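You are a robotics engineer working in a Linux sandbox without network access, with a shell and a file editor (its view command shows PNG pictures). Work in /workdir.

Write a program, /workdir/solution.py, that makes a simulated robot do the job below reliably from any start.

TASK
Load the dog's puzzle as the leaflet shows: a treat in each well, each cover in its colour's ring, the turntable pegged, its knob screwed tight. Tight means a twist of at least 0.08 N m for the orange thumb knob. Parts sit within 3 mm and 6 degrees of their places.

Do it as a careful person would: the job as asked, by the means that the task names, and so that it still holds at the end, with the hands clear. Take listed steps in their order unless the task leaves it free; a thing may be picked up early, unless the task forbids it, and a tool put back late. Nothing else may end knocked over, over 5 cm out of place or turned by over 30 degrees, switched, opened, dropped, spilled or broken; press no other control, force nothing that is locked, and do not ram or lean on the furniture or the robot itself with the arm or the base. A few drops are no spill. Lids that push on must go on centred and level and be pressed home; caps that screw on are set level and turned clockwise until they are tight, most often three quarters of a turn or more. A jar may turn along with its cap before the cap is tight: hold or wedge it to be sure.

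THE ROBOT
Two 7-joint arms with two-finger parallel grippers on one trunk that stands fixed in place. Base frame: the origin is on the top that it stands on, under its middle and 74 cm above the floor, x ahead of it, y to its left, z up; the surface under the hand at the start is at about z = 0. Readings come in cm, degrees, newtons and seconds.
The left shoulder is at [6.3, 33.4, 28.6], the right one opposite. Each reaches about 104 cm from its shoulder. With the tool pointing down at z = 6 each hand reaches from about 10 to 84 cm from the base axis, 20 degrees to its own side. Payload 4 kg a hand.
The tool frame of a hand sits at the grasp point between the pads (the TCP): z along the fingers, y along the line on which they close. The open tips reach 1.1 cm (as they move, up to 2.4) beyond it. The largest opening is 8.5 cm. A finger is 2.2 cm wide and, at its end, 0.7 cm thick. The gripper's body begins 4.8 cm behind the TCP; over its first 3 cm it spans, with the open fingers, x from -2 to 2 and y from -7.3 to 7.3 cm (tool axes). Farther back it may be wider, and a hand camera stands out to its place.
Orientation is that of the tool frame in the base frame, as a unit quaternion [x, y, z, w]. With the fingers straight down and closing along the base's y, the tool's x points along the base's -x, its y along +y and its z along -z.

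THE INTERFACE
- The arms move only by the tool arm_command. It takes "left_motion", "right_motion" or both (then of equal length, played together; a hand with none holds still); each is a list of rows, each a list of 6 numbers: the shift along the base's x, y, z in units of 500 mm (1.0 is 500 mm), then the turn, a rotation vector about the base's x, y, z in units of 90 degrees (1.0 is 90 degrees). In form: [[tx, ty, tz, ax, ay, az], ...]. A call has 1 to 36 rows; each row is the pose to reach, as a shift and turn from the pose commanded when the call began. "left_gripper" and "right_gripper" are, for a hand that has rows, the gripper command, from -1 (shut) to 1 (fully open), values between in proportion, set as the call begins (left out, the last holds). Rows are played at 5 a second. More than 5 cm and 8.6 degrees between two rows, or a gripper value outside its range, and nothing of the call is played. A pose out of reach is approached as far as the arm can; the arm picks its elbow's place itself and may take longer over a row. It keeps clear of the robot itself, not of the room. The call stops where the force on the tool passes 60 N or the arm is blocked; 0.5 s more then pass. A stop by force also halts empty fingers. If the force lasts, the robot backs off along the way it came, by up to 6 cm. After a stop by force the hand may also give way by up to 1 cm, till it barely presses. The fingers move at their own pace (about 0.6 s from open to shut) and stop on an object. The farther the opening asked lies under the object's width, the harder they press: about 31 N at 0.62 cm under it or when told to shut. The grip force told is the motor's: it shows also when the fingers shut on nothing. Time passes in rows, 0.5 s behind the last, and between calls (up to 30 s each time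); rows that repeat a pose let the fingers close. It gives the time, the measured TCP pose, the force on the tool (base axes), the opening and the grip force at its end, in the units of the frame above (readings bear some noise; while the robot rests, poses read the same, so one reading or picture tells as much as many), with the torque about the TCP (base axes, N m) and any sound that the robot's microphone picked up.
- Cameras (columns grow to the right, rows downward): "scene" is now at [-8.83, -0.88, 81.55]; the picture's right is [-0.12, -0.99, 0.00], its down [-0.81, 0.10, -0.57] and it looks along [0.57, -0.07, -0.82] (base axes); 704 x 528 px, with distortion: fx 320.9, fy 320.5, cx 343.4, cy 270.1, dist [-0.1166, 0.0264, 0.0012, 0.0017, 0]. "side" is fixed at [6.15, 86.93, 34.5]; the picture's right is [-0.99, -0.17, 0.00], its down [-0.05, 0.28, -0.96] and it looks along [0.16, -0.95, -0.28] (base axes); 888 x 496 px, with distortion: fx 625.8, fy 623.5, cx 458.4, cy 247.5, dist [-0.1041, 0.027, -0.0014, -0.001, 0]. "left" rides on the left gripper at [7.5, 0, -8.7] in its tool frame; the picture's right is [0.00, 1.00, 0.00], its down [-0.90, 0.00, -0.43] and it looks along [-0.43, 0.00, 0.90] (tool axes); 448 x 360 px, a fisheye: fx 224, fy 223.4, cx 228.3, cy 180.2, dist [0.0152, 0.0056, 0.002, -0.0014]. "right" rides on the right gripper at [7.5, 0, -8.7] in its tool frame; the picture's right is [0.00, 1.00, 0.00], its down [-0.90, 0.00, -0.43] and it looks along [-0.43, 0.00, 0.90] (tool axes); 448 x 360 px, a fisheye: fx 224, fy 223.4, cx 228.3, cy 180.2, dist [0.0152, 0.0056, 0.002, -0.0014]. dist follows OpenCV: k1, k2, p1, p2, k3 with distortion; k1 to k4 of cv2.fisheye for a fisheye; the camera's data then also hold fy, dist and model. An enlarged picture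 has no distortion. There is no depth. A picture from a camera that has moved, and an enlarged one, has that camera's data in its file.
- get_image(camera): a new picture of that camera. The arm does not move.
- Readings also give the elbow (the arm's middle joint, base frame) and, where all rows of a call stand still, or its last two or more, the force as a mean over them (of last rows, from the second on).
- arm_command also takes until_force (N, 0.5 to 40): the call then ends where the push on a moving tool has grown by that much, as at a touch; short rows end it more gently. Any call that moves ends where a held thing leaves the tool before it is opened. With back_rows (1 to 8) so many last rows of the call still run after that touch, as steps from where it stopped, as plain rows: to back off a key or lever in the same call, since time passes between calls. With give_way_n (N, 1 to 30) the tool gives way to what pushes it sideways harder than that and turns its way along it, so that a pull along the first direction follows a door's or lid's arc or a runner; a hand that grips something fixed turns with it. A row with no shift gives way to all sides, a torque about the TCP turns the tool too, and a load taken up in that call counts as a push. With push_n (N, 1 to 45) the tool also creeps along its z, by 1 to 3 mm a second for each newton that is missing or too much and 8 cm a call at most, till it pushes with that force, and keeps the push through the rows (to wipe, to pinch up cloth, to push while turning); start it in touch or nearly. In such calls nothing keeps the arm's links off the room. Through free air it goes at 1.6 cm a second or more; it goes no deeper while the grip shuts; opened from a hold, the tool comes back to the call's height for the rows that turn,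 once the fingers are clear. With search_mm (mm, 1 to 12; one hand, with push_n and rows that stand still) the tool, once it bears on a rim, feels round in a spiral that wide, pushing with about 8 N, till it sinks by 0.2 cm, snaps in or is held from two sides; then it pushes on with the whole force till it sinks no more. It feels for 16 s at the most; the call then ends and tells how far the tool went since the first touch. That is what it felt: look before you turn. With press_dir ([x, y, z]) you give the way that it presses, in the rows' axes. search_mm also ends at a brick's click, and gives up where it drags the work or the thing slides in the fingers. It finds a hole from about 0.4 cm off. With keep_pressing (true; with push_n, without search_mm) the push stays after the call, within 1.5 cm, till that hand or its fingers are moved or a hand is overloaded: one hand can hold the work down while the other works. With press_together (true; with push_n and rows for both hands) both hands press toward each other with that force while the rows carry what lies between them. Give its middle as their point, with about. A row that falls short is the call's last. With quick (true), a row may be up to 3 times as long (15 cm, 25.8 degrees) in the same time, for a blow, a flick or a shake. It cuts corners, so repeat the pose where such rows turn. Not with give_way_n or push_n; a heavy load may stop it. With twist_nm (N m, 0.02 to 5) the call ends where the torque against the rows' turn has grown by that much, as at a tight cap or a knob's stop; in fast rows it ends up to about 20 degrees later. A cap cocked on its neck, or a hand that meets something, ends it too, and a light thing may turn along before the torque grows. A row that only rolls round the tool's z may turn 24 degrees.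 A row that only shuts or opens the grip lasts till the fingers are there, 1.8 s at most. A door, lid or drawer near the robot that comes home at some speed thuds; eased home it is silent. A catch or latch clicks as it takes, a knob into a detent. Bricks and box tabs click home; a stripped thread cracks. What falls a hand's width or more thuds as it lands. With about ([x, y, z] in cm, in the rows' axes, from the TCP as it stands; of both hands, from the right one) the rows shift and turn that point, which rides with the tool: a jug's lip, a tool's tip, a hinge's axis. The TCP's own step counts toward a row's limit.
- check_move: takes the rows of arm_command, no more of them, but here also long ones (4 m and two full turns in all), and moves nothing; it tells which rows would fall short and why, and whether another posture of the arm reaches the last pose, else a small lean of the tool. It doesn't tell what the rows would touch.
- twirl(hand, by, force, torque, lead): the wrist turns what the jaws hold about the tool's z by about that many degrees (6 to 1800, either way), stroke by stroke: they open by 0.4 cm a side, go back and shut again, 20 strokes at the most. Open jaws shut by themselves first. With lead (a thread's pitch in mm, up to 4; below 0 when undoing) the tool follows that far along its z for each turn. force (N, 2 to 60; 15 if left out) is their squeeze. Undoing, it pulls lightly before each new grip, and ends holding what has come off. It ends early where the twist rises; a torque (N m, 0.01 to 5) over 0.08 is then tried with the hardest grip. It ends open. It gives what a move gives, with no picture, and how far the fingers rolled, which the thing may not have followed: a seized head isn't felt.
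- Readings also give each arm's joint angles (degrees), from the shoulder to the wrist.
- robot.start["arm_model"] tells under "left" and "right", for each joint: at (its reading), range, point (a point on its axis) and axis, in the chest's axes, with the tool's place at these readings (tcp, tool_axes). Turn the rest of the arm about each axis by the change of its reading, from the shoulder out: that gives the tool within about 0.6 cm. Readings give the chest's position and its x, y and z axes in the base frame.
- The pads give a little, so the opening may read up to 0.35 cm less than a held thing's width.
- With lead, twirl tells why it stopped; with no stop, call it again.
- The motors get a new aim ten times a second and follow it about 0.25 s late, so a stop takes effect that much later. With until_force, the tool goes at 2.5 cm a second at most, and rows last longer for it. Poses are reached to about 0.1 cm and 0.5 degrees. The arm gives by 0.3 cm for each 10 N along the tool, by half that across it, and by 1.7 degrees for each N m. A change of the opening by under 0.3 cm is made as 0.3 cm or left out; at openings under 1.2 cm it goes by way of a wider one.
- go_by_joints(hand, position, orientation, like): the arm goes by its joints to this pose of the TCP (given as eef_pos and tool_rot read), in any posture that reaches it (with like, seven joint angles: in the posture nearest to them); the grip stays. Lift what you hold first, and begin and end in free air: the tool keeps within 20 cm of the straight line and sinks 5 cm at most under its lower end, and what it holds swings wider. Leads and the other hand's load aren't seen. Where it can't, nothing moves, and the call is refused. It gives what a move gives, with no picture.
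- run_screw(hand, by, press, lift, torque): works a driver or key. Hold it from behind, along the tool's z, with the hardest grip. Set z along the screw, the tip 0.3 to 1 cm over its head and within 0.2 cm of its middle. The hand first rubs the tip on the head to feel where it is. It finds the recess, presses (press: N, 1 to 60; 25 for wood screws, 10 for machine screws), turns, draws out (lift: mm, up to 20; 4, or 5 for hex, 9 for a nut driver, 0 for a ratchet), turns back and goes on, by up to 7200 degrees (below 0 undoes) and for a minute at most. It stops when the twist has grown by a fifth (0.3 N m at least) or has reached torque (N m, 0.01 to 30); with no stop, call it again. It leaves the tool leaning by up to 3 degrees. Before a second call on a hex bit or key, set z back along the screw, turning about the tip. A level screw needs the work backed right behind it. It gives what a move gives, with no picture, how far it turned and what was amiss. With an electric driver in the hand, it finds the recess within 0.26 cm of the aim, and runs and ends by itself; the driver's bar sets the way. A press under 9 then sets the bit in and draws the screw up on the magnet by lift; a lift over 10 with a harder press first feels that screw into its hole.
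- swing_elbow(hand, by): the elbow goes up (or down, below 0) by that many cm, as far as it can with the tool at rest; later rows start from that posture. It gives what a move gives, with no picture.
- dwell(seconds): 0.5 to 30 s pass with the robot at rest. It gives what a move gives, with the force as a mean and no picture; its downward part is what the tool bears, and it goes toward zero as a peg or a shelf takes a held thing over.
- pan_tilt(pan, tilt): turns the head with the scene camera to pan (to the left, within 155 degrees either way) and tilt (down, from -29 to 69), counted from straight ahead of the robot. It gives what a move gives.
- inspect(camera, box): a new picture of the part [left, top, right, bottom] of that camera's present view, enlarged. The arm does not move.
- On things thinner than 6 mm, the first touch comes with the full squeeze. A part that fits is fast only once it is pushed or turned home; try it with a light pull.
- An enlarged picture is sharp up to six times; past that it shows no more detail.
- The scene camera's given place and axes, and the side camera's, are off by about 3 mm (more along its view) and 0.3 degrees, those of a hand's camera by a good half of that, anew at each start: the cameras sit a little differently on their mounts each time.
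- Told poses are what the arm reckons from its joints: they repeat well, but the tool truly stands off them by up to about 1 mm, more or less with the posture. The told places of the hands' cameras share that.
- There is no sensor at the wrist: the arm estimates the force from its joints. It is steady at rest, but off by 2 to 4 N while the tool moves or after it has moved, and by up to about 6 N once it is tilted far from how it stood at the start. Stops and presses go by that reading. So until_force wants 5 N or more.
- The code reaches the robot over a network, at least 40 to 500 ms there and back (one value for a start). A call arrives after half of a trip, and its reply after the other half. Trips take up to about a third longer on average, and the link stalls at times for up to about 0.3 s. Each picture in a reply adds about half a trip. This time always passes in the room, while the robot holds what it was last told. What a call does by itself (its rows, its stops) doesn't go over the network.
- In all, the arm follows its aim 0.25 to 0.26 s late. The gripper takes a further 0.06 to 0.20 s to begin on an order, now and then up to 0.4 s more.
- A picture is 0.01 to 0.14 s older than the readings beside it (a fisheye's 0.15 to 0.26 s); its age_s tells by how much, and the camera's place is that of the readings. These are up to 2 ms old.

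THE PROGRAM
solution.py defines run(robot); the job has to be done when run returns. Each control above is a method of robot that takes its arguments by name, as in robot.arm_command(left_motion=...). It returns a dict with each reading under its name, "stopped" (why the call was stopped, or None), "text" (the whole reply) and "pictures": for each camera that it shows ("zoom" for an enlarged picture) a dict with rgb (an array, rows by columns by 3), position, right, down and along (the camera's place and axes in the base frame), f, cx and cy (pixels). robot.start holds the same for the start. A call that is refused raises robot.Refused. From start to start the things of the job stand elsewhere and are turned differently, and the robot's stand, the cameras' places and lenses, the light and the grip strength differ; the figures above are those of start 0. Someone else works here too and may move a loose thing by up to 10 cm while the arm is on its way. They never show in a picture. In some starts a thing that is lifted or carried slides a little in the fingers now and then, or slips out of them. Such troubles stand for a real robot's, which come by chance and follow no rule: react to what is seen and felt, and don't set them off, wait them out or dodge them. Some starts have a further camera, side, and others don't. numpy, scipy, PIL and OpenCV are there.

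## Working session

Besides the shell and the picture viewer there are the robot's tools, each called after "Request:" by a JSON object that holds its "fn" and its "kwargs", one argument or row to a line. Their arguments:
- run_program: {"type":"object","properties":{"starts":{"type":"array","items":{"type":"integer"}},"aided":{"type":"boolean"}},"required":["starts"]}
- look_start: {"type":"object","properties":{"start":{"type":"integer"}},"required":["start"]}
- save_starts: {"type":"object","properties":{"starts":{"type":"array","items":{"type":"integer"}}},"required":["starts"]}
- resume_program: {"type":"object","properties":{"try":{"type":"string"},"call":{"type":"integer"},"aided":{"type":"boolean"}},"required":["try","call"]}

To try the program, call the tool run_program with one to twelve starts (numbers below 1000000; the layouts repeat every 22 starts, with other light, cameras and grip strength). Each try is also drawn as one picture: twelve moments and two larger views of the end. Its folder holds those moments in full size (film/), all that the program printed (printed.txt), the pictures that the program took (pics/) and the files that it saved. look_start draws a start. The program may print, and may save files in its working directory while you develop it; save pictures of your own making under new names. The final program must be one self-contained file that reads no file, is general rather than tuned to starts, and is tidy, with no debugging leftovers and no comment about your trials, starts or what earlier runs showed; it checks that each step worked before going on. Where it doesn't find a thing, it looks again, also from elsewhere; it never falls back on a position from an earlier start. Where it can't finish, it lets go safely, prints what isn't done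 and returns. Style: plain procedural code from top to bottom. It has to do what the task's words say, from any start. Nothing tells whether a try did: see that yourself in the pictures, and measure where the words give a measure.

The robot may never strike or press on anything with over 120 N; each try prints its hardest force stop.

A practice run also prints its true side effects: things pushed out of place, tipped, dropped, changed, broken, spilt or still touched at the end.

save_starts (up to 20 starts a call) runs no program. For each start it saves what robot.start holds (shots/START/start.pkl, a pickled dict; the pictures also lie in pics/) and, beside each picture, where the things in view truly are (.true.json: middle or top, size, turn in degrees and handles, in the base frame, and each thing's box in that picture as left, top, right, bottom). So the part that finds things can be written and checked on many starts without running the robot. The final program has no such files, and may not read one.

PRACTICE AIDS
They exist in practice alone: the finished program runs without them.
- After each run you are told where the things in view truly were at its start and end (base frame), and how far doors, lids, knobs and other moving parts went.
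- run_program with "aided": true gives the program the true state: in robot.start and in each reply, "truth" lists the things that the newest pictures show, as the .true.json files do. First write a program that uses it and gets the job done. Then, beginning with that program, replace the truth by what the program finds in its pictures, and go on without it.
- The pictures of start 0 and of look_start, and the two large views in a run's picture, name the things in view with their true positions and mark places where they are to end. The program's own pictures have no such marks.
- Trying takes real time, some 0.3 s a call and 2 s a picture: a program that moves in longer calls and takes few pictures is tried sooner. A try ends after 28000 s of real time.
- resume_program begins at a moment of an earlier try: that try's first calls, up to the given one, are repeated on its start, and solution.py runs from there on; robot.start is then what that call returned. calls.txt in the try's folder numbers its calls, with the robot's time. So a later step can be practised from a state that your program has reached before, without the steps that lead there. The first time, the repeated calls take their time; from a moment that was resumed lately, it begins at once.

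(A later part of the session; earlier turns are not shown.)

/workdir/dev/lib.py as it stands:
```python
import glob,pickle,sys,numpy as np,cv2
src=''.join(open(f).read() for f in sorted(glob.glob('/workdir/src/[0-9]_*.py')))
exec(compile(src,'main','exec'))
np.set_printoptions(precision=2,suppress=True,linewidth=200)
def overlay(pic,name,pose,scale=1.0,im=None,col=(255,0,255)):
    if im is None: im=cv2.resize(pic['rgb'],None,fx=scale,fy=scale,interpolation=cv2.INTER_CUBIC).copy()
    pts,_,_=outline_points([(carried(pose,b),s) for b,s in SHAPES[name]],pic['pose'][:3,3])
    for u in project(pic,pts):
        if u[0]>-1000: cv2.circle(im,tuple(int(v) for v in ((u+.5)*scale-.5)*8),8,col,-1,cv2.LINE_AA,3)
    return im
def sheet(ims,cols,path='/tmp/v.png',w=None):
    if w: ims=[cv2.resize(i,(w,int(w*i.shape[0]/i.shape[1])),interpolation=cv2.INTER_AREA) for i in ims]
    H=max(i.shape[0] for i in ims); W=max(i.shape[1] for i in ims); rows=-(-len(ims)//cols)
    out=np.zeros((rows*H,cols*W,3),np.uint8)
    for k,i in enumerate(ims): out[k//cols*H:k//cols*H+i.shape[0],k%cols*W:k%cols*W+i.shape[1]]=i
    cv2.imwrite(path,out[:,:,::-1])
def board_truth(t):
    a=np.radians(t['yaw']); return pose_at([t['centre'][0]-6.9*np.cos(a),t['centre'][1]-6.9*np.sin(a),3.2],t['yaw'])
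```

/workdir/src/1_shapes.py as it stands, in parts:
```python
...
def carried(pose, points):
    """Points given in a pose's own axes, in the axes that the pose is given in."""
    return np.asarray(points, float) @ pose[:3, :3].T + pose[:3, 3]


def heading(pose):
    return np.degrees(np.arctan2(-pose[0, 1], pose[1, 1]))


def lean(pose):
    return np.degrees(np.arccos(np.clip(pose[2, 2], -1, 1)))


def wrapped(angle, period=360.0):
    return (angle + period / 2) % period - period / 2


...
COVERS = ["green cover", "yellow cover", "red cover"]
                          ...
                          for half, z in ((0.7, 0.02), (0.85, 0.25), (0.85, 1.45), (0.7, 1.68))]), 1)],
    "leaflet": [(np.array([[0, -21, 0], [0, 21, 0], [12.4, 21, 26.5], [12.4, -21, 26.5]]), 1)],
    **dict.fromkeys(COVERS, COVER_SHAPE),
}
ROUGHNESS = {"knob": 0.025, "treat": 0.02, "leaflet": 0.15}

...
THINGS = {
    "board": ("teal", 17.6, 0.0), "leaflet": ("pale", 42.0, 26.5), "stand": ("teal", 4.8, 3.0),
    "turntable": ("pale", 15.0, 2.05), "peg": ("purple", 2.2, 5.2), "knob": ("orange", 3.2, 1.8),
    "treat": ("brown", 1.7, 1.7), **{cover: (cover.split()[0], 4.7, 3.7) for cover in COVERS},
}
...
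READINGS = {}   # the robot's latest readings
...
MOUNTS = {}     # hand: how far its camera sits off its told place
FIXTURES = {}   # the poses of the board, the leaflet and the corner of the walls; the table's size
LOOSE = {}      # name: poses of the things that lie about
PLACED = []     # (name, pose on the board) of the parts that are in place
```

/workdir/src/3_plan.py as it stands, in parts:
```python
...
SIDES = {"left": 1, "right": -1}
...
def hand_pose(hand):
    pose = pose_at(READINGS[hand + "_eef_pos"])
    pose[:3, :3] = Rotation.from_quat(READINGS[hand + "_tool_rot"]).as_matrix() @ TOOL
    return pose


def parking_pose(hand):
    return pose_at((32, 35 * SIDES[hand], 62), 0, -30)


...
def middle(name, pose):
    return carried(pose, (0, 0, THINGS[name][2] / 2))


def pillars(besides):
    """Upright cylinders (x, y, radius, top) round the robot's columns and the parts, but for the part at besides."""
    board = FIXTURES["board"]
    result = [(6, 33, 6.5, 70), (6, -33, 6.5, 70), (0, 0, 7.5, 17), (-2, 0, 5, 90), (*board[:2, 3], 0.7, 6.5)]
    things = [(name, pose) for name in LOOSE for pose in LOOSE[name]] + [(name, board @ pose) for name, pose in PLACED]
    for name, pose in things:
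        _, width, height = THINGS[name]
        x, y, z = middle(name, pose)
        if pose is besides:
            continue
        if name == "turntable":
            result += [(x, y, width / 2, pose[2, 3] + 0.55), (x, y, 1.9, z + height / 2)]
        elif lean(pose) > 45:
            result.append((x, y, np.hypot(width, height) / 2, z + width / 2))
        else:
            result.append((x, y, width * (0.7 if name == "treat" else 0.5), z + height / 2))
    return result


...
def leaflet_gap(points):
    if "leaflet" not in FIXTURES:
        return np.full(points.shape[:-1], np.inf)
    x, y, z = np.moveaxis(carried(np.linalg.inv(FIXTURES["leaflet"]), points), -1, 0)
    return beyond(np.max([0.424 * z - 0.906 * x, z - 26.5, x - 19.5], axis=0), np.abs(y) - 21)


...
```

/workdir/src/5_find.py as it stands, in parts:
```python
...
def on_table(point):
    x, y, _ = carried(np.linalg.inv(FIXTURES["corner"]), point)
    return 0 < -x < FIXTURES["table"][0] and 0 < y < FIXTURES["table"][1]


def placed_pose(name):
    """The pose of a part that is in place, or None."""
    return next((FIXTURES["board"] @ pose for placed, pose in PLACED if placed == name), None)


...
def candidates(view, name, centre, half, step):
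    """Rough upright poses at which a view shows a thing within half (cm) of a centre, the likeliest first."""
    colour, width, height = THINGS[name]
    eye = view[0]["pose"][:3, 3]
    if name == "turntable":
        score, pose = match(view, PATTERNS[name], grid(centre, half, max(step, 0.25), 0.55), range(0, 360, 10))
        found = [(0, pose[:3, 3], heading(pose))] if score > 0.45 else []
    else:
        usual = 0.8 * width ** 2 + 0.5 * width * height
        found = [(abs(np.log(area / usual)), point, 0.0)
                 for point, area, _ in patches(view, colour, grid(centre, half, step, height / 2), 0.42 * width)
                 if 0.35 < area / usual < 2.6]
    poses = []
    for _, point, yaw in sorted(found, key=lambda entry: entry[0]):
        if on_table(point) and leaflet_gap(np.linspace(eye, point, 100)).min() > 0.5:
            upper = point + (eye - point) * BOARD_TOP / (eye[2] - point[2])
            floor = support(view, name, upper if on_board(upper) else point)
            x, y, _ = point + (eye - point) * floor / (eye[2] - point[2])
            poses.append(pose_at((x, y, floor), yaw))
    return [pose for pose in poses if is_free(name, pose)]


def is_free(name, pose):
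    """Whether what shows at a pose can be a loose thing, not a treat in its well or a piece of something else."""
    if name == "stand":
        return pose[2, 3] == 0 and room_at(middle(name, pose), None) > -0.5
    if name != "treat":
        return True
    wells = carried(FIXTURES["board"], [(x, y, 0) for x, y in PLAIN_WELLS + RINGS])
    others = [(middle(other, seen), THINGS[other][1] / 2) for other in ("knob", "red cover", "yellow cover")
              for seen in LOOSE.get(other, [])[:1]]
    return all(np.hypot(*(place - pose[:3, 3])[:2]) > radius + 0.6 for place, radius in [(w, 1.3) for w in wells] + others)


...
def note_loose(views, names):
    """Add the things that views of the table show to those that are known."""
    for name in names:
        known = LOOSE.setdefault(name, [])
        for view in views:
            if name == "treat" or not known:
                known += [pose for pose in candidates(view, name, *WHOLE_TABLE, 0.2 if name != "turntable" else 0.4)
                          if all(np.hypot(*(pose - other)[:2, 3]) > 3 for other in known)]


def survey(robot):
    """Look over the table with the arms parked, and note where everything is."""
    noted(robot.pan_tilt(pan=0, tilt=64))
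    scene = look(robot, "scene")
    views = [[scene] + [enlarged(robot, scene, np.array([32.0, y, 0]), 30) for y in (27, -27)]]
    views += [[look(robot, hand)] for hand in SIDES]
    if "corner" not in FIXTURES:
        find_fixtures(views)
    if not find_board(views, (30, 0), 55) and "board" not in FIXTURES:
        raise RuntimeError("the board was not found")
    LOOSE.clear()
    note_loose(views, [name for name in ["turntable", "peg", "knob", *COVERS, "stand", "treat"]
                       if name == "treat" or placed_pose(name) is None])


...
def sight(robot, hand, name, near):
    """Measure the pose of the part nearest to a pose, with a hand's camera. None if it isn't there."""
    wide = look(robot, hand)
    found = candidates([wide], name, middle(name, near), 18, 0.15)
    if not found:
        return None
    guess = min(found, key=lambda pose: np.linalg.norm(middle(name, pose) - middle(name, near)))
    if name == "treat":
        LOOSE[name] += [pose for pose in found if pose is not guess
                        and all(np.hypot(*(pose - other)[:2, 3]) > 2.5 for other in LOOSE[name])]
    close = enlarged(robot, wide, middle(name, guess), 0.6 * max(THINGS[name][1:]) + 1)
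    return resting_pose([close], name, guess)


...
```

```bash
cd /workdir && python3 - <<'E'
def sub(f,a,b):
    s=open(f).read(); assert s.count(a)==1,(f,a,s.count(a)); open(f,'w').write(s.replace(a,b))
sub('src/1_shapes.py','[12.4, 21, 26.5], [12.4, -21, 26.5]','[14.7, 21, 26.5], [14.7, -21, 26.5]')
sub('src/1_shapes.py','"leaflet": 0.15','"leaflet": 0.08')
sub('src/3_plan.py','0.424 * z - 0.906 * x','0.485 * z - 0.875 * x')
sub('src/3_plan.py','(32, 35 * SIDES[hand], 62)','(32, 32 * SIDES[hand], 62)')
sub('src/3_plan.py','''    things = [(name, pose) for name in LOOSE for pose in LOOSE[name]] + [(name, board @ pose) for name, pose in PLACED]
    for name, pose in things:''','''    things = [(name, pose) for name in LOOSE for pose in LOOSE[name][:number_loose(name)]]
    for name, pose in things + [(name, board @ pose) for name, pose in PLACED]:''')
sub('src/3_plan.py','''def pillars(besides):''','''def number_loose(name):
    return (5 if name == "treat" else 1) - sum(placed == name for placed, _ in PLACED)


def pillars(besides):''')
sub('src/5_find.py','''return 0 < -x < FIXTURES["table"][0] and 0 < y < FIXTURES["table"][1]''','''return 3 < -x < FIXTURES["table"][0] and 3 < y < FIXTURES["table"][1]''')
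sub('src/5_find.py','''    return [pose for pose in poses if is_free(name, pose)]''','''    return sorted((pose for pose in poses if is_free(name, pose)), key=lambda pose: name == "treat" and pose[2, 3] != 0.4)''')
sub('src/5_find.py','''if name == "treat" or not known:''','''if len(known) < number_loose(name):''')
sub('src/5_find.py','''    note_loose(views, [name for name in ["turntable", "peg", "knob", *COVERS, "stand", "treat"]
                       if name == "treat" or placed_pose(name) is None])''','''    note_loose(views, ["turntable", "peg", "knob", *COVERS, "stand", "treat"])''')
sub('src/5_find.py','''    others = [(middle(other, seen), THINGS[other][1] / 2) for other in ("knob", "red cover", "yellow cover")
              for seen in LOOSE.get(other, [])[:1]]''','''    others = [(middle(other, seen), THINGS[other][1] / 2 + 0.8) for other in ("peg", "knob", *COVERS)
              for seen in LOOSE.get(other, [])[:1]]''')
sub('src/5_find.py','''        LOOSE[name] += [pose for pose in found if pose is not guess
                        and all(np.hypot(*(pose - other)[:2, 3]) > 2.5 for other in LOOSE[name])]''','''        fresh = [pose for pose in found if pose is not guess and pose[2, 3] == 0.4]
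        LOOSE[name] = fresh + [old for old in LOOSE[name]
                               if all(np.hypot(*(pose - old)[:2, 3]) > 2.5 for pose in fresh + [guess])]''')
E
cat > dev/hook.py <<'E'


# ================= DEV HOOK =================
import pickle as _pk, time as _tm, traceback as _tb
_LOG=[None]; _REC=[]; _N=[0]; _TRUTH=[None]
def _fmt(v):
    if isinstance(v,np.ndarray) and v.shape==(4,4): return '<%.2f %.2f %.2f y%.1f l%.1f>'%(*v[:3,3],heading(v),lean(v))
    if isinstance(v,np.ndarray): return str(np.round(v,2).tolist()) if v.size<9 else 'arr'
    if isinstance(v,(float,np.floating)): return '%.2f'%v
    if isinstance(v,(list,tuple)): return '['+' '.join(_fmt(x) for x in v[:8])+']'
    if isinstance(v,dict): return 'pic'
    if isinstance(v,_Proxy): return ''
    return str(v)
def _log(*a):
    _LOG[0].write('%3d %6.1f '%(_N[0],READINGS.get('time',0))+' '.join(_fmt(x) for x in a)+'\n'); _LOG[0].flush()
class _Proxy:
    def __init__(s,r): s._r=r; s.start=r.start; s.Refused=r.Refused
    def __getattr__(s,n):
        def f(**k):
            try: r=getattr(s._r,n)(**k)
            except s.Refused as e:
                _REC.append((n,k,str(e))); _log('!! REFUSED',n,str(e)[:300]); raise
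            _N[0]+=1
            q=dict(r); q['pictures']={c:{a:b for a,b in p.items() if a!='rgb'} for c,p in r.get('pictures',{}).items()}; _REC.append((n,k,q))
            if r.get('truth'): _TRUTH[0]=r['truth']
            h=k.get('hand') or ('left' if 'left_motion' in k else 'right')
            if n in('arm_command','go_by_joints','twirl'):
                odd=[x for x in r if 'reach' in x]
                extra={a:b for a,b in k.items() if a in('until_force','search_mm',h+'_gripper')}
                _log('      .',n[:3],h[0],str(extra) if extra else '',r[h+'_eef_pos'],'w',r[h+'_gripper_width'],'F',r[h+'_wrist_force'],str([round(a) for a in r[h+'_joint angles']]),('STOP '+r['stopped'][:110]) if r['stopped'] else '',str(odd) if odd else '',
                     str([l for l in r['text'].split('\n') if not l.startswith(('left_','right_','time','chest','head','left joints','right joints'))]) if n=='twirl' or 'search_mm' in k or 'sound' in r['text'] else '')
            return r
        return f
_TN={'red cover':'red puzzle cover','yellow cover':'yellow puzzle cover','green cover':'green puzzle cover','turntable':'puzzle turntable','peg':'locking peg','knob':'orange thumb knob','treat':'dog treat','board':'puzzle board'}
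def _true(name,pose):
    T=[t for t in _TRUTH[0] or [] if t['name']==_TN.get(name)]
    if not T or pose is None: return ''
    m=carried(pose,(6.9,0,0)) if name=='board' else middle(name,pose); t=min(T,key=lambda t:np.linalg.norm(m-t['centre']))
    return 'ERR %s yaw %.1f tilt %s'%(_fmt(m-t['centre']),wrapped(heading(pose)-t['yaw'],90 if name=='treat' else 360),t['tilt'])
def _wrap(n,pre=False,post=None):
    f=globals()[n]
    def g(*a,**k):
        if pre: _log('>>',n,*a)
        r=f(*a,**k)
        if post: post(a,r)
        return r
    globals()[n]=g
_wrap('install',True); _wrap('search',True); _wrap('plan_relay',True,lambda a,r:_log('relay',r))
_wrap('survey',False,lambda a,r:[_log('survey',n,v) for n,v in list(FIXTURES.items())+list(LOOSE.items())])
_wrap('calibrate',False,lambda a,r:_log('mount',a[1],MOUNTS[a[1]]))
_wrap('pick',True,lambda a,r:_log('picked',r)); _wrap('put',False,lambda a,r:_log('put',r)); _wrap('lower',True,lambda a,r:_log('lowered',r,'dz',hand_pose(a[1])[2,3]-a[4][2,3],'dxy',(hand_pose(a[1])@a[3]-a[4]@a[3])[:2,3]))
_wrap('sight',False,lambda a,r:_log('sight',a[2],r,_true(a[2],r)))
_wrap('fit',False,lambda a,r:_log('   fit',a[1],len(a[0]),r[0],'share',r[1]))
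_wrap('measure_held',False,lambda a,r:_log('held',a[3],a[4],'->',r,_true(a[3],hand_pose(a[1])@r)))
_wrap('measure_board',False,lambda a,r:_log('board',r,FIXTURES['board'],_true('board',FIXTURES['board'])))
_wrap('seated_pose',False,lambda a,r:_log('SEATED' if r is not None else '!! NOT SEATED',a[2],r,_true(a[2],FIXTURES['board']@a[3])))
_run=run
def run(robot,log=None):
    _LOG[0]=log or open('log.txt','w'); t=_tm.time()
    try: _run(_Proxy(robot))
    except Exception:
        _log(_tb.format_exc()); print(_tb.format_exc()[-600:])
    finally:
        if not log:
            s=dict(robot.start); s['pictures']={}; _pk.dump((s,_REC),open('rec.pkl','wb'))
        print('sim',READINGS.get('time'),'real',round(_tm.time()-t),'calls',_N[0])
E
cat > dev/build.sh <<'E'
#!/bin/bash
cd /workdir; cat src/[0-9]_*.py > solution.py; [ "$1" = clean ] || cat dev/hook.py >> solution.py; [ -n "$2" ] && cat $2 >> solution.py; python3 -m pyflakes solution.py 2>/dev/null; python3 -c "import ast;ast.parse(open('/workdir/solution.py').read())"; wc -l solution.py
E
chmod +x dev/build.sh; dev/build.sh; df -h /workdir | tail -1
```

```text
1146 solution.py
/dev/vda        252G  2.0G   80G   3% /
```

Request:
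{"fn": "run_program", "kwargs": {
  "starts": [0,3,18],
  "aided": true
}}

```text
start 0: the program ran to its end; ended at 679 s after 405 calls; force stops 0; side effects: none; picture: runs/010_start0/film.png
truly, at the start (base frame, cm): puzzle board middle [24.3, -12.0, 3.2], turned -101.0 degrees; dog treat middle [33.2, -37.9, 1.3], turned -97.0 degrees; dog treat middle [32.0, -43.0, 1.3], turned -117.0 degrees; dog treat middle [30.3, -47.9, 1.3], turned -85.0 degrees; dog treat middle [27.5, -39.0, 1.3], turned -110.0 degrees; dog treat middle [26.0, -44.2, 1.3], turned -91.0 degrees; red puzzle cover middle [20.8, -57.9, 1.9], turned 139.0 degrees; yellow puzzle cover middle [34.3, 36.6, 1.9], turned 33.0 degrees; green puzzle cover middle [43.9, -24.5, 1.9], turned 145.0 degrees; puzzle turntable middle [19.5, 16.5, 1.0], turned 69.0 degrees; locking peg middle [40.3, 2.2, 2.6], turned -101.0 degrees; orange thumb knob middle [48.7, 8.2, 0.9], turned -161.0 degrees; leaflet middle [62.9, -13.5, 13.3], turned -90.0 degrees; treat tray middle [29.3, -42.3, 0.4], turned -105.0 degrees
truly, at the end (base frame, cm): puzzle board middle [24.3, -12.0, 3.2], turned -101.0 degrees; dog treat middle [18.7, -16.5, 1.9], turned -26.0 degrees; dog treat middle [22.2, -23.5, 1.9], turned -56.0 degrees; dog treat middle [29.0, -8.2, 1.9], turned -10.0 degrees; dog treat middle [26.4, -0.9, 1.9], turned -100.0 degrees; dog treat middle [27.9, -18.3, 1.9], turned -26.0 degrees; red puzzle cover middle [27.8, -18.2, 4.4], turned -127.0 degrees; yellow puzzle cover middle [18.8, -16.5, 4.4], turned -53.0 degrees; green puzzle cover middle [22.2, -23.5, 4.4], turned 134.0 degrees; puzzle turntable middle [25.6, -5.3, 4.2], turned -101.0 degrees; locking peg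 middle [21.2, -4.5, 4.1], turned -79.0 degrees; orange thumb knob middle [25.6, -5.3, 6.3], turned -40.0 degrees
Done: the puzzle is loaded.
sim 679.3 real 985 calls 405

start 3: the program ran to its end; ended at 705 s after 438 calls; force stops 0; side effects: none; picture: runs/010_start3/film.png
truly, at the start (base frame, cm): puzzle board middle [26.1, -1.3, 3.2], turned -97.0 degrees; dog treat middle [30.3, -24.6, 1.3], turned -76.0 degrees; dog treat middle [31.0, -29.8, 1.3], turned -96.0 degrees; dog treat middle [31.3, -35.0, 1.3], turned -64.0 degrees; dog treat middle [25.4, -27.7, 1.3], turned -89.0 degrees; dog treat middle [25.8, -33.0, 1.3], turned -70.0 degrees; red puzzle cover middle [7.6, -21.7, 1.9], turned -68.0 degrees; yellow puzzle cover middle [45.9, -7.1, 1.9], turned 44.0 degrees; green puzzle cover middle [46.4, -25.3, 1.9], turned -53.0 degrees; puzzle turntable middle [20.6, 37.0, 1.0], turned 171.0 degrees; locking peg middle [34.1, 21.7, 2.6], turned 39.0 degrees; orange thumb knob middle [44.4, 8.0, 0.9], turned 50.0 degrees; leaflet middle [62.7, -2.2, 13.3], turned -91.0 degrees; treat tray middle [28.2, -30.1, 0.4], turned -84.0 degrees; peg stand middle [37.0, 37.5, 1.5], turned -90.0 degrees
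truly, at the end (base frame, cm): puzzle board middle [26.1, -1.3, 3.2], turned -97.0 degrees; dog treat middle [30.0, -7.2, 1.9], turned -55.0 degrees; dog treat middle [30.4, 2.9, 1.9], turned -68.0 degrees; dog treat middle [27.4, 10.0, 1.9], turned -7.0 degrees; dog treat middle [24.6, -12.8, 1.9], turned -78.0 degrees; dog treat middle [20.8, -6.2, 1.9], turned -69.0 degrees; red puzzle cover middle [30.0, -7.3, 4.4], turned -45.0 degrees; yellow puzzle cover middle [20.8, -6.1, 4.4], turned 67.0 degrees; green puzzle cover middle [24.6, -12.8, 4.4], turned -15.0 degrees; puzzle turntable middle [27.0, 5.5, 4.2], turned -98.0 degrees; locking peg middle [22.5, 6.0, 4.1], turned 16.0 degrees; orange thumb knob middle [26.9, 5.5, 6.3], turned 164.0 degrees
Done: the puzzle is loaded.
sim 705.1 real 944 calls 438

start 18: the program ran to its end; ended at 687 s after 421 calls; force stops 0; side effects: none; picture: runs/010_start18/film.png
truly, at the start (base frame, cm): puzzle board middle [24.7, 13.5, 3.2], turned -178.0 degrees; dog treat middle [29.6, -10.7, 1.3], turned -66.0 degrees; dog treat middle [31.1, -15.6, 1.3], turned -86.0 degrees; dog treat middle [32.2, -20.7, 1.3], turned -54.0 degrees; dog treat middle [25.2, -14.5, 1.3], turned -79.0 degrees; dog treat middle [26.6, -19.7, 1.3], turned -60.0 degrees; red puzzle cover middle [51.5, -19.2, 1.9], turned 68.0 degrees; yellow puzzle cover middle [37.7, 33.2, 1.9], turned -34.0 degrees; green puzzle cover middle [37.6, -2.2, 1.9], turned -2.0 degrees; puzzle turntable middle [22.0, 42.8, 1.0], turned 87.0 degrees; locking peg middle [16.7, 29.2, 2.6], turned -80.0 degrees; orange thumb knob middle [47.5, 56.9, 0.9], turned 95.0 degrees; treat tray middle [28.4, -16.4, 0.4], turned -74.0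 degrees; peg stand middle [37.0, 52.5, 1.5], turned -90.0 degrees; leaflet middle [63.6, 9.1, 13.3], turned -87.0 degrees
truly, at the end (base frame, cm): puzzle board middle [24.7, 13.5, 3.2], turned -178.0 degrees; dog treat middle [19.1, 17.9, 1.9], turned -43.0 degrees; dog treat middle [12.9, 13.2, 1.9], turned -43.0 degrees; dog treat middle [29.4, 9.7, 1.9], turned -31.0 degrees; dog treat middle [36.0, 13.9, 1.9], turned -43.0 degrees; dog treat middle [19.3, 8.7, 1.9], turned -43.0 degrees; red puzzle cover middle [19.3, 8.8, 4.4], turned 129.0 degrees; yellow puzzle cover middle [19.0, 17.9, 4.4], turned -17.0 degrees; green puzzle cover middle [13.0, 13.2, 4.4], turned 30.0 degrees; puzzle turntable middle [31.5, 13.7, 4.2], turned -177.0 degrees; locking peg middle [31.4, 18.2, 4.1], turned -123.0 degrees; orange thumb knob middle [31.5, 13.7, 6.3], turned 54.0 degrees
Done: the puzzle is loaded.
sim 686.7 real 978 calls 421
```

View /workdir/runs/010_start3/film.png

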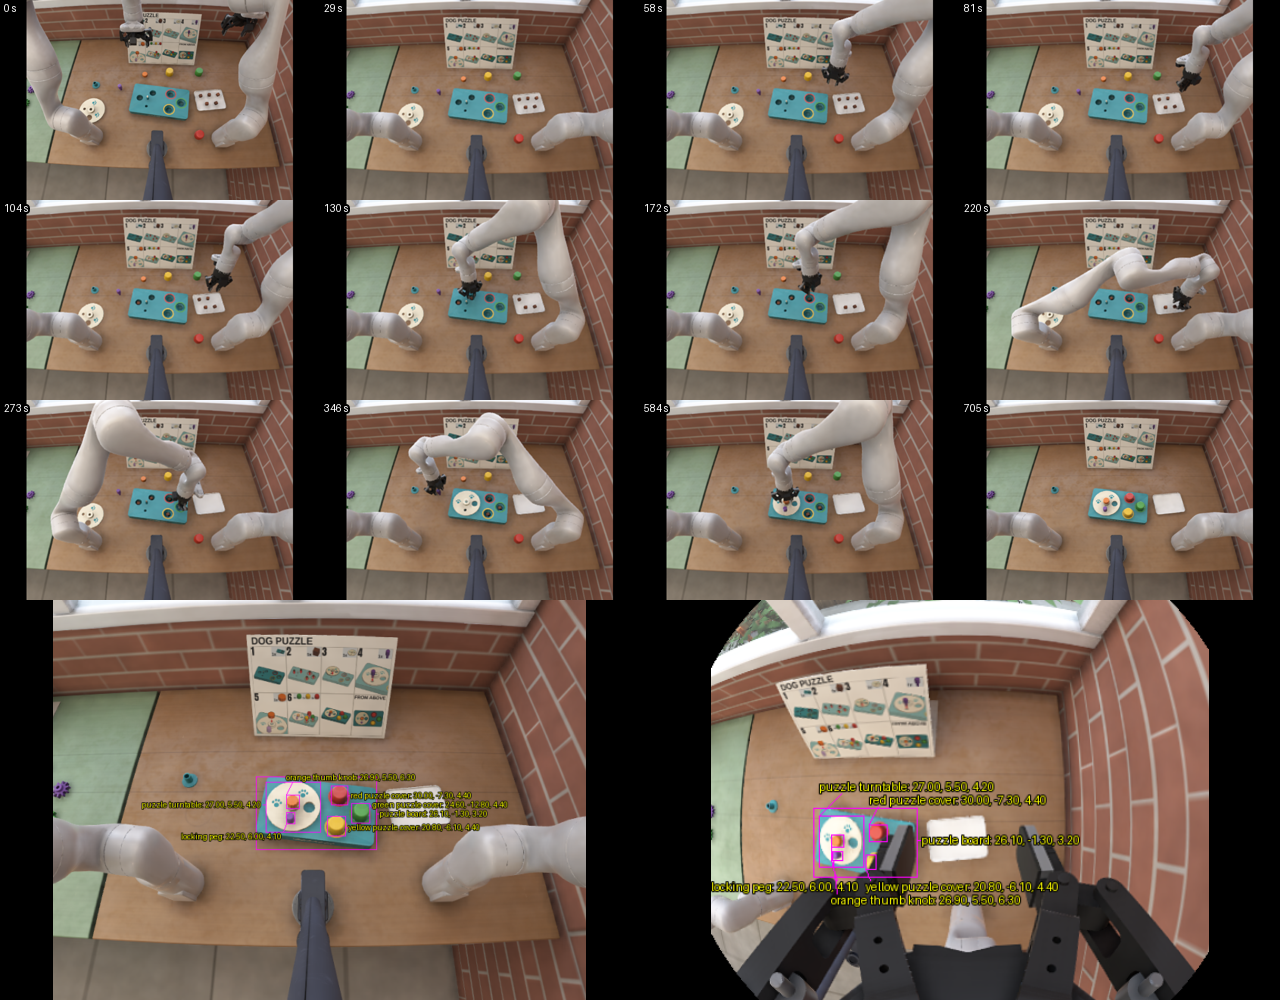

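```bash
cd /workdir
mkdir -p backup && cp -r src backup/src_010; grep -v "      \. " runs/010_start3/log.txt | grep -v "   fit" | cut -c1-190 | awk '/install/{n++} n==0||n==1||n>=6' | head -120
```

```text
 13   25.8 survey corner <75.30 -63.61 0.00 y-0.7 l0.0>
 13   25.8 survey table [94.19, 120.32]
 13   25.8 survey leaflet <53.71 -1.74 0.00 y-1.4 l0.0>
 13   25.8 survey board <27.16 5.62 3.20 y-97.3 l0.0>
 13   25.8 survey turntable [<20.80 37.20 0.00 y170.0 l0.0>]
 13   25.8 survey peg [<34.85 22.07 0.00 y-0.0 l0.0>]
 13   25.8 survey knob [<44.49 8.17 0.00 y-0.0 l0.0>]
 13   25.8 survey green cover [<46.62 -24.96 0.00 y-0.0 l0.0>]
 13   25.8 survey yellow cover [<46.06 -6.75 0.00 y-0.0 l0.0>]
 13   25.8 survey red cover [<7.90 -21.47 0.00 y-0.0 l0.0>]
 13   25.8 survey stand [<36.37 37.25 0.00 y-0.0 l0.0>]
 13   25.8 survey treat [<31.57 -34.77 0.40 y-0.0 l0.0> <26.09 -32.86 0.40 y-0.0 l0.0> <25.55 -27.48 0.40 y-0.0 l0.0> <30.58 -24.42 0.40 y-0.0 l0.0> <31.37 -29.60 0.40 y-0.0 l0.0>]
 16   29.0 >> install  treat [-4.50 0.00]
 26   52.1 mount right [-0.04, 0.01, 0.08, -0.22, 0.03, 0.02]
 26   52.1 >> pick  right treat <31.57 -34.77 0.40 y-0.0 l0.0> <31.80 -34.77 3.63 y-0.0 l8.0>
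 32   62.0 sight treat <31.29 -35.02 0.40 y24.6 l0.0> ERR [-0.01, -0.02, -0.05] yaw -1.4 tilt 0
 32   62.0 picked None
 34   65.0 >> pick  right treat <31.29 -35.02 0.40 y24.6 l0.0> <31.49 -34.93 3.63 y24.6 l8.0>
 39   68.9 sight treat <31.30 -35.07 0.40 y25.4 l0.0> ERR [0.0, -0.07, -0.05] yaw -0.6 tilt 0
 43   71.9 sight treat <31.32 -35.03 0.40 y25.6 l0.0> ERR [0.02, -0.03, -0.05] yaw -0.4 tilt 0
 50   81.0 picked <0.27 0.00 -3.26 y-0.3 l7.9>
 55   86.6 held treat <0.27 0.00 -3.26 y-0.3 l7.9> -> <0.21 -0.16 -3.26 y-0.3 l7.9> ERR [0.08, -0.03, 0.02] yaw -0.2 tilt 1
 56   86.6 board True <26.96 5.51 3.20 y-97.7 l0.0> ERR [-0.06, -0.02, 0.0] yaw -0.7 tilt 0
 56   86.6 >> lower  right treat <0.21 -0.16 -3.26 y-0.3 l7.9> <27.45 10.23 5.97 y82.6 l7.9> 0
 63   94.3 lowered True dz -0.03 dxy [0.02, -0.02]
 63   94.3 put True
 67   98.5 board True <26.93 5.56 3.20 y-97.6 l0.0> ERR [-0.08, 0.02, 0.0] yaw -0.6 tilt 0
 68   98.5 SEATED treat <-4.50 0.00 -2.20 y-0.0 l0.0> ERR [0.03, 0.02, -0.05] yaw -0.6 tilt 0
227  278.1 >> install  turntable [0 0]
227  278.1 >> pick  right turntable <20.80 37.20 0.00 y170.0 l0.0> <20.99 37.09 3.23 y-30.0 l8.0>
235  293.0 sight turntable <20.39 36.99 0.00 y170.9 l0.0> ERR [-0.21, -0.01, 0.02] yaw -0.1 tilt 0
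239  296.0 sight turntable <20.47 36.98 0.17 y171.0 l0.0> ERR [-0.13, -0.02, 0.2] yaw -0.0 tilt 0
248  307.1 picked <0.21 0.00 -3.20 y-160.5 l8.3>
251  314.2 held turntable <0.21 0.00 -3.20 y-160.5 l8.3> -> <0.17 -0.09 -3.20 y-160.3 l8.3> ERR [0.08, 0.01, 0.09] yaw -0.3 tilt 0
252  314.2 board True <27.01 5.48 3.20 y-97.7 l0.0> ERR [-0.02, -0.06, 0.0] yaw -0.7 tilt 0
252  314.2 >> lower  right turntable <0.17 -0.09 -3.20 y-160.3 l8.3> <27.06 5.79 6.39 y62.4 l8.3> 3.25
260  327.6 lowered True dz 0.14 dxy [0.01, 0.03]
260  327.6 put True
264  331.4 board True <26.95 5.59 3.20 y-97.6 l0.0> ERR [-0.06, 0.05, 0.0] yaw -0.6 tilt 0
265  331.4 SEATED turntable <0.14 0.03 0.00 y-0.5 l0.0> ERR [-0.05, 0.09, 0.02] yaw 0.4 tilt 0
265  331.4 >> install  peg [0.00 -4.50]
265  331.4 >> pick  right peg <34.85 22.07 0.00 y-0.0 l0.0> <34.85 22.07 5.40 y45.0 l0.0>
270  337.1 sight peg <34.11 21.69 0.00 y-0.0 l0.0> ERR [0.01, -0.01, 0.0] yaw -39.0 tilt 0
274  340.0 sight peg <34.11 21.68 0.00 y-0.0 l0.0> ERR [0.01, -0.02, 0.0] yaw -39.0 tilt 0
281  349.1 picked <0.04 0.00 -5.46 y-45.0 l0.4>
285  353.1 held peg <0.04 0.00 -5.46 y-45.0 l0.4> -> <0.05 -0.09 -5.46 y-45.0 l0.4> ERR [-0.06, 0.03, -0.01] yaw -39.3 tilt 0
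286  353.1 board True <26.96 5.51 3.20 y-97.6 l0.0> ERR [-0.06, -0.03, 0.0] yaw -0.6 tilt 0
286  353.1 >> lower  right peg <0.05 -0.09 -5.46 y-45.0 l0.4> <22.45 6.17 6.81 y22.4 l0.4> 2.40
295  367.3 lowered True dz 0.13 dxy [-0.01, -0.06]
295  367.3 put True
299  371.1 board True <26.96 5.54 3.20 y-97.6 l0.0> ERR [-0.06, 0.0, 0.0] yaw -0.6 tilt 0
300  371.1 SEATED peg <0.08 -4.53 -1.85 y-0.0 l0.0> ERR [0.0, 0.04, -0.15] yaw -113.6 tilt 0
300  371.1 >> install  knob [0 0]
300  371.1 >> pick  right knob <44.49 8.17 0.00 y-0.0 l0.0> <44.49 8.17 3.10 y30.0 l0.0>
305  376.4 sight knob <44.46 8.07 0.00 y-0.0 l0.0> ERR [0.06, 0.07, 0.0] yaw -50.0 tilt 0
309  379.9 sight knob <44.50 8.06 0.00 y-0.0 l0.0> ERR [0.1, 0.06, 0.0] yaw -50.0 tilt 0
317  389.9 picked <0.02 0.00 -3.11 y-29.9 l0.5>
321  396.7 held knob <0.02 0.00 -3.11 y-29.9 l0.5> -> <-0.09 -0.10 -3.11 y-29.9 l0.5> ERR [0.09, 0.11, 0.01] yaw -50.0 tilt 0
322  396.7 board True <26.98 5.54 3.20 y-97.7 l0.0> ERR [-0.04, 0.01, 0.0] yaw -0.7 tilt 0
322  396.7 >> lower  right knob <-0.09 -0.10 -3.11 y-29.9 l0.5> <26.84 5.49 9.31 y142.2 l0.5> 0.25
330  405.9 lowered True dz -0.12 dxy [-0.0, 0.07]
330  405.9 put True
337  587.3 board True <26.93 5.51 3.20 y-97.5 l0.0> ERR [-0.06, -0.03, 0.0] yaw -0.5 tilt 0
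338  587.3 SEATED knob <0.02 0.03 2.20 y-0.0 l0.0> ERR [0.03, 0.01, 0.8] yaw 98.5 tilt 0
338  587.3 >> install  green cover [18.50 0.00]
338  587.3 >> pick  right green cover <46.62 -24.96 0.00 y-0.0 l0.0> <46.62 -24.96 3.40 y-30.0 l0.0>
343  593.4 sight green cover <46.45 -25.23 0.00 y-0.0 l0.0> ERR [0.05, 0.07, -0.05] yaw 53.0 tilt 0
347  596.2 sight green cover <46.46 -25.22 0.00 y-0.0 l0.0> ERR [0.06, 0.08, -0.05] yaw 53.0 tilt 0
355  606.8 picked <-0.00 0.00 -3.48 y30.0 l0.0>
359  610.4 held green cover <-0.00 0.00 -3.48 y30.0 l0.0> -> <-0.02 -0.05 -3.48 y30.0 l0.0> ERR [0.04, 0.0, -0.05] yaw 52.6 tilt 0
360  610.4 board True <27.03 5.48 3.20 y-97.5 l0.0> ERR [0.03, -0.06, 0.0] yaw -0.5 tilt 0
360  610.4 >> lower  right green cover <-0.02 -0.05 -3.48 y30.0 l0.0> <24.61 -12.81 5.98 y7.5 l0.0> 0.70
366  619.1 lowered True dz -0.01 dxy [-0.02, 0.04]
366  619.1 put True
370  623.1 board True <27.05 5.52 3.20 y-97.6 l0.0> ERR [0.04, -0.02, 0.0] yaw -0.6 tilt 0
371  623.1 SEATED green cover <18.51 0.02 -0.70 y0.0 l0.0> ERR [0.02, -0.02, -0.05] yaw -82.6 tilt 0
371  623.1 >> install  yellow cover [12.30 -4.60]
371  623.1 >> pick  right yellow cover <46.06 -6.75 0.00 y-0.0 l0.0> <46.06 -6.75 3.40 y-15.0 l0.0>
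376  628.7 sight yellow cover <45.91 -7.00 0.00 y-0.0 l0.0> ERR [0.01, 0.1, -0.05] yaw -44.0 tilt 0
380  631.4 sight yellow cover <45.91 -7.00 0.00 y-0.0 l0.0> ERR [0.01, 0.1, -0.05] yaw -44.0 tilt 0
389  643.0 picked <0.07 0.00 -3.37 y14.6 l0.3>
393  646.3 held yellow cover <0.07 0.00 -3.37 y14.6 l0.3> -> <0.05 -0.09 -3.37 y14.6 l0.3> ERR [-0.02, 0.01, -0.0] yaw -44.7 tilt 0
394  646.3 board True <26.98 5.45 3.20 y-97.6 l0.0> ERR [-0.03, -0.09, 0.0] yaw -0.6 tilt 0
394  646.3 >> lower  right yellow cover <0.05 -0.09 -3.37 y14.6 l0.3> <20.74 -6.07 5.87 y7.8 l0.3> 0.70
401  655.6 lowered True dz -0.00 dxy [0.02, 0.02]
401  655.6 put True
405  659.7 board True <27.02 5.48 3.20 y-97.5 l0.0> ERR [0.01, -0.06, 0.0] yaw -0.5 tilt 0
406  659.7 SEATED yellow cover <12.32 -4.61 -0.70 y0.0 l0.0> ERR [0.05, -0.01, -0.05] yaw -164.5 tilt 0
406  659.7 >> install  red cover [12.30 4.60]
406  659.7 >> pick  left red cover <7.90 -21.47 0.00 y-0.0 l0.0> <8.36 -21.01 3.55 y45.0 l24.0>
414  675.0 sight red cover <7.50 -21.61 0.00 y-0.0 l0.0> ERR [-0.1, 0.09, -0.05] yaw 68.0 tilt 0
418  677.7 sight red cover <7.47 -21.65 0.00 y-0.0 l0.0> ERR [-0.13, 0.05, -0.05] yaw 68.0 tilt 0
424  686.5 picked <0.85 0.00 -3.49 y-42.4 l24.1>
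428  689.9 held red cover <0.85 0.00 -3.49 y-42.4 l24.1> -> <0.85 0.05 -3.49 y-42.4 l24.1> ERR [-0.14, -0.01, 0.02] yaw 67.6 tilt 0
429  689.9 board True <26.86 5.52 3.20 y-97.3 l0.0> ERR [-0.12, -0.03, 0.0] yaw -0.3 tilt 0
429  689.9 >> lower  left red cover <0.85 0.05 -3.49 y-42.4 l24.1> <30.17 -6.70 6.03 y67.6 l24.1> 0.70
432  696.1 lowered True dz 0.01 dxy [0.04, 0.0]
432  696.1 put True
436  700.0 board True <26.89 5.56 3.20 y-97.4 l0.0> ERR [-0.11, 0.02, 0.0] yaw -0.4 tilt 0
437  700.0 SEATED red cover <12.24 4.66 -0.70 y0.0 l0.0> ERR [-0.14, 0.07, -0.05] yaw -52.4 tilt 0
```

```bash
cd /workdir && for s in 0 3 18; do echo == $s; grep -E "twi|!!|STOP|reach" runs/010_start$s/log.txt | cut -c1-250 | sed 's/stopped in row.*asked.*/touch/' ; awk '/   fit/{k=$4; if($5=="cover")k="cover"; a[k]=a[k]" "$NF} END{for(k in a)print k,a[k]}' runs/010_start$s/log.txt | cut -c1-330; done; head -12 runs/010_start18/log.txt | cut -c1-200; ls runs/010_start18/pics | head -12
cat > dev/replay.py <<'E'
exec(open('/workdir/dev/lib.py').read())
exec(open('/workdir/dev/hook.py').read())
import io,os,re
class Diverged(BaseException): pass
class Fake:
    class Refused(Exception): pass
    def __init__(s,d,stop=None):
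        s.start,s.rec=pickle.load(open(d+'/rec.pkl','rb')); s.i=0; s.stop=stop
        s.files=[f for f in sorted(glob.glob(d+'/pics/*.png'),key=lambda f:int(os.path.basename(f).split('_')[0])) if not os.path.basename(f).startswith('000_')]; s.k=0
    def __getattr__(s,n):
        def f(**k):
            if s.i>=len(s.rec) or s.rec[s.i][0]!=n or s.i==s.stop: raise Diverged(s.i,n)
            r=s.rec[s.i][2]; s.i+=1
            if isinstance(r,str): raise s.Refused(r)
            r=dict(r); r['pictures']={c:dict(p) for c,p in r['pictures'].items()}
            for c,p in r['pictures'].items():
                assert s.files[s.k].endswith(c+'.png'),(s.files[s.k],c); p['rgb']=cv2.imread(s.files[s.k])[:,:,::-1].copy(); p['file']=s.files[s.k]; s.k+=1
            return r
        return f
def replay(d,stop=None):
    out=io.StringIO(); _N[0]=0; _REC.clear()
    try: run(Fake(d,stop),out)
    except Diverged as e: print('diverged',e)
    return out.getvalue()
E
```

```text
== 0
  1    0.0       . arm l  [53.76 -7.98 35.62] w 8.51 F [1.10 -0.80 -0.80] [40, 57, -14, 4, 14, 118, 139]  ['left hand out of reach, approached as far as the arm can'] 
240  284.4       . arm r {'until_force': 6} [25.51 -5.31 6.28] w 3.71 F [-0.50 0.20 2.20] [56, 28, 1, 126, -2, 26, -89] STOP touch
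272  318.6       . arm r {'until_force': 6} [21.18 -4.46 6.97] w 2.18 F [-0.40 0.30 0.70] [61, 27, 0, 128, 0, 26, -88] STOP touch
302  354.8       . arm r {'until_force': 6} [25.54 -5.35 9.26] w 3.17 F [-1.50 -0.70 -1.70] [53, 24, -3, 124, 2, 32, 67] STOP touch
303  357.2       . twi r  [25.52 -5.32 8.99] w 4.77 F [0.90 0.30 -0.20] [96, 34, 57, 126, -42, 42, -176]   ['fingers rolled: 1010.0', 'strokes: 6']
304  422.9       . twi r  [25.52 -5.32 8.74] w 4.77 F [-0.20 -0.60 -1.10] [92, 32, 51, 125, -38, 40, -170]   ['fingers rolled: 710.0', 'strokes: 5']
305  482.2       . twi r  [25.54 -5.32 8.45] w 4.77 F [0.80 0.00 -0.50] [91, 32, 49, 126, -39, 39, -170]   ['fingers rolled: 720.0', 'strokes: 5']
306  542.1       . twi r  [25.52 -5.32 8.46] w 4.77 F [0.10 -0.40 1.70] [56, 25, 1, 125, 1, 30, -42] STOP the twist at the wrist rose to the torque asked for  ['fingers rolled: 2.0', 'strokes: 2', 'stopped: the twist at the wrist rose to the torque a
336  595.3       . arm l {'until_force': 6} [22.11 -23.38 5.90] w 4.67 F [0.30 -0.60 0.20] [73, 51, -1, 74, 1, 54, -18] STOP touch
367  630.0       . arm l {'until_force': 6} [18.79 -16.43 5.85] w 4.64 F [-2.00 -1.80 2.10] [75, 43, 0, 92, 0, 44, -20] STOP touch
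399  668.5       . arm r {'until_force': 6} [28.00 -18.12 5.98] w 4.64 F [-0.20 -0.40 1.00] [33, 27, -1, 132, 0, 29, 0] STOP touch
treat  1.00 0.35 1.00 1.00 1.00 1.00 1.00 1.00 1.00 0.60 0.93 0.93 0.91 1.00 1.00 1.00 0.67 1.00 1.00 1.00 1.00 1.00 1.00 0.72 1.00 1.00 1.00 1.00 1.00 1.00 0.67 1.00 1.00 1.00 1.00 1.00 1.00 0.97 0.98 0.98 0.52
board  0.81 0.94 0.85 0.97 0.94 0.73 0.80 0.83 0.88 0.86 0.88 0.87 0.89 0.62 0.73 0.65 0.71 0.43 0.51 0.43 0.52 0.57 0.61 0.37 0.49
turntable  0.96 0.83 0.61 0.81 0.83
leaflet  0.99
knob  0.76 0.70 0.30 0.26 0.45 0.42 0.29 0.33 0.23 0.26 0.45 0.42 0.29 0.36 0.86 0.70
peg  0.99 0.92 0.73 0.84
cover  0.94 0.88 0.85 0.86 1.00 1.00 0.80 0.88 1.00 1.00 0.78 0.79
== 3
260  321.1       . arm r {'until_force': 6} [27.07 5.81 6.53] w 3.76 F [2.30 -0.20 -0.50] [61, 41, -1, 97, 1, 51, 0] STOP touch
294  360.4       . arm r {'until_force': 6} [22.48 6.16 8.38] w 2.17 F [1.20 -1.10 1.80] [67, 33, 0, 108, -1, 39, -44] STOP touch
295  363.9       . arm r {'search_mm': 4} [22.45 6.11 6.94] w 2.17 F [1.50 1.10 1.80] [67, 34, 0, 109, -1, 36, -44] STOP stopped in row 3 (right hand): it sank and bears again, or is held from two sides; the commanded pose is now t  ['the right tool 
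330  403.2       . arm r {'until_force': 6} [26.85 5.58 9.19] w 3.15 F [2.90 1.20 1.10] [59, 33, -3, 105, 2, 41, 79] STOP touch
331  405.9       . twi r  [26.91 5.54 8.72] w 4.79 F [1.50 -0.40 0.00] [92, 40, 48, 107, -40, 50, -172]   ['fingers rolled: 1010.0', 'strokes: 6']
332  471.6       . twi r  [26.86 5.54 8.53] w 4.75 F [0.20 0.70 -0.70] [91, 40, 45, 107, -38, 48, -175]   ['fingers rolled: 720.0', 'strokes: 5']
333  531.2       . twi r  [26.85 5.54 8.35] w 4.75 F [2.10 -0.90 0.40] [61, 34, 0, 106, 0, 40, -48] STOP the twist at the wrist rose to the torque asked for  ['fingers rolled: 425.0', 'strokes: 5', 'stopped: the twist at the wrist rose to the torque 
366  616.0       . arm r {'until_force': 6} [24.61 -12.76 5.97] w 4.64 F [4.40 -0.70 -0.20] [46, 25, -2, 137, 2, 19, -42] STOP touch
401  652.5       . arm r {'until_force': 6} [20.75 -6.05 5.87] w 4.67 F [1.50 -0.80 0.90] [60, 27, -1, 132, 1, 21, -54] STOP touch
432  692.8       . arm l {'until_force': 6} [30.21 -6.70 6.04] w 4.67 F [1.10 0.10 2.70] [40, 38, -6, 114, -46, 27, -70] STOP touch
treat  1.00 1.00 1.00 1.00 1.00 1.00 1.00 1.00 1.00 0.72 1.00 1.00 1.00 1.00 1.00 1.00 0.67 1.00 1.00 0.96 1.00 1.00 1.00 1.00 1.00 1.00 0.59 1.00 1.00 0.37 1.00 1.00 1.00 1.00 1.00 1.00 0.69 1.00 1.00 1.00 1.00 1.00 1.00 0.69
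board  0.80 0.92 0.56 0.62 0.77 0.79 0.78 0.86 0.93 0.73 0.70 0.51 0.50 0.44 0.54 0.62 0.67 0.44 0.53 0.55 0.57 0.56 0.58 0.57 0.52
turntable  0.77 0.54 0.85 0.74 0.76 0.78
leaflet  1.00
knob  0.65 0.26 0.36 0.47 0.33 0.26 0.17 0.30 0.33 0.47 0.32 0.26 0.17 0.61 0.33 0.42 0.30 0.27 0.34 0.27 0.32 0.42 0.30 0.26 0.31 0.27 0.71 0.83
peg  1.00 1.00 0.73 0.86
cover  1.00 0.99 0.70 0.80 1.00 1.00 0.81 0.86 0.98 0.99 0.80 0.77
== 18
236  295.1       . arm r {'until_force': 6} [31.73 13.90 6.52] w 3.68 F [-0.40 1.70 -2.10] [57, 55, 0, 67, -7, 73, -21] STOP touch
271  334.8       . arm r {'until_force': 6} [31.52 17.88 7.15] w 2.16 F [1.70 0.90 -2.00] [55, 45, -1, 87, -20, 43, -100] STOP touch
307  381.1       . arm l {'until_force': 6} [31.37 13.73 9.20] w 3.15 F [1.10 -0.80 0.20] [36, 23, -1, 128, 1, 30, -70] STOP touch
308  383.8       . twi l  [31.42 13.71 8.91] w 4.76 F [-0.30 -0.20 0.50] [-11, 48, -74, 127, 61, 55, 168]   ['fingers rolled: 1020.0', 'strokes: 6']
309  449.4       . twi l  [31.47 13.80 8.69] w 4.76 F [0.80 -0.20 1.30] [-12, 49, -74, 127, 61, 54, 168]   ['fingers rolled: 720.0', 'strokes: 5']
310  509.5       . twi l  [31.46 13.81 8.56] w 4.76 F [0.90 -0.30 0.30] [14, 27, -29, 127, 24, 31, 33] STOP the twist at the wrist rose to the torque asked for  ['fingers rolled: 399.0', 'strokes: 5', 'stopped: the twist at the wrist rose to the torq
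350  602.2       . arm r {'until_force': 6} [13.00 13.11 5.87] w 4.65 F [-0.30 2.20 -2.10] [80, 39, -2, 101, 2, 39, -6] STOP touch
381  637.9       . arm r {'until_force': 6} [18.97 17.59 6.00] w 4.65 F [-0.50 2.30 -1.00] [74, 41, -2, 99, 2, 32, 0] STOP touch
414  674.2       . arm r {'until_force': 6} [19.28 8.73 5.93] w 4.67 F [-0.40 0.80 -2.20] [70, 37, -2, 107, 2, 36, 3] STOP touch
treat  1.00 1.00 1.00 0.95 0.95 0.95 0.72 1.00 1.00 1.00 1.00 1.00 1.00 1.00 1.00 1.00 0.72 1.00 1.00 1.00 1.00 1.00 1.00 0.91 0.91 0.97 0.74 1.00 1.00 1.00 1.00 1.00 1.00 1.00 1.00 1.00 0.67 1.00 1.00 1.00 1.00 1.00 1.00 0.74
board  0.67 0.95 0.57 0.62 0.66 0.71 0.71 0.78 0.92 0.73 0.80 0.86 0.94 0.38 0.48 0.54 0.60 0.38 0.63 0.54 0.58 0.40 0.49 0.59 0.62
turntable  0.84 0.69 0.44 0.72 0.82
leaflet  1.00
knob  0.65 0.35 0.42 0.38 0.36 0.38 0.33 0.35 0.41 0.41 0.35 0.41 0.32 0.62 0.32 0.41 0.38 0.44 0.23 0.27 0.38 0.39 0.41 0.44 0.23 0.33 0.71 0.83
peg  0.97 0.89 0.70 0.74
cover  1.00 1.00 0.80 0.80 1.00 1.00 0.88 0.85 1.00 1.00 0.84 0.89
  1    0.0       . arm l  [42.83 33.47 38.05] w 8.51 F [-0.50 -0.80 0.70] [122, -40, 73, 87, 39, 103, 137]   
  2    1.6       . arm r  [36.45 -9.17 38.01] w 8.51 F [-0.90 -0.50 -3.60] [22, 11, -20, 82, 4, 88, 138]   
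  3    2.8       . go_ l  [31.96 32.00 62.01] w 8.51 F [-3.30 0.60 -0.60] [7, -19, 1, 68, 3, 100, -4]   
  4   10.7       . go_ r  [32.01 -31.97 61.98] w 8.51 F [0.70 1.50 -3.40] [5, -19, 0, 68, 2, 100, -4]   
 13   24.0    fit leaflet 1 <54.55 8.81 0.00 y3.4 l0.0> share 1.00
 13   24.0    fit board 3 <31.63 13.78 3.20 y-178.0 l0.0> share 0.67
 13   24.0 survey corner <75.50 -48.00 0.00 y-0.0 l0.0>
 13   24.0 survey table [84.5, 119.5]
 13   24.0 survey leaflet <54.55 8.81 0.00 y3.4 l0.0>
 13   24.0 survey board <31.63 13.78 3.20 y-178.0 l0.0>
 13   24.0 survey turntable [<22.00 42.80 0.00 y90.0 l0.0>]
 13   24.0 survey peg [<17.26 29.50 0.00 y-0.0 l0.0>]
000_left.json
000_left.png
000_right.json
000_right.png
000_scene.json
000_scene.png
000_side.json
000_side.png
009_scene.json
009_scene.png
010_zoom.json
010_zoom.png
```

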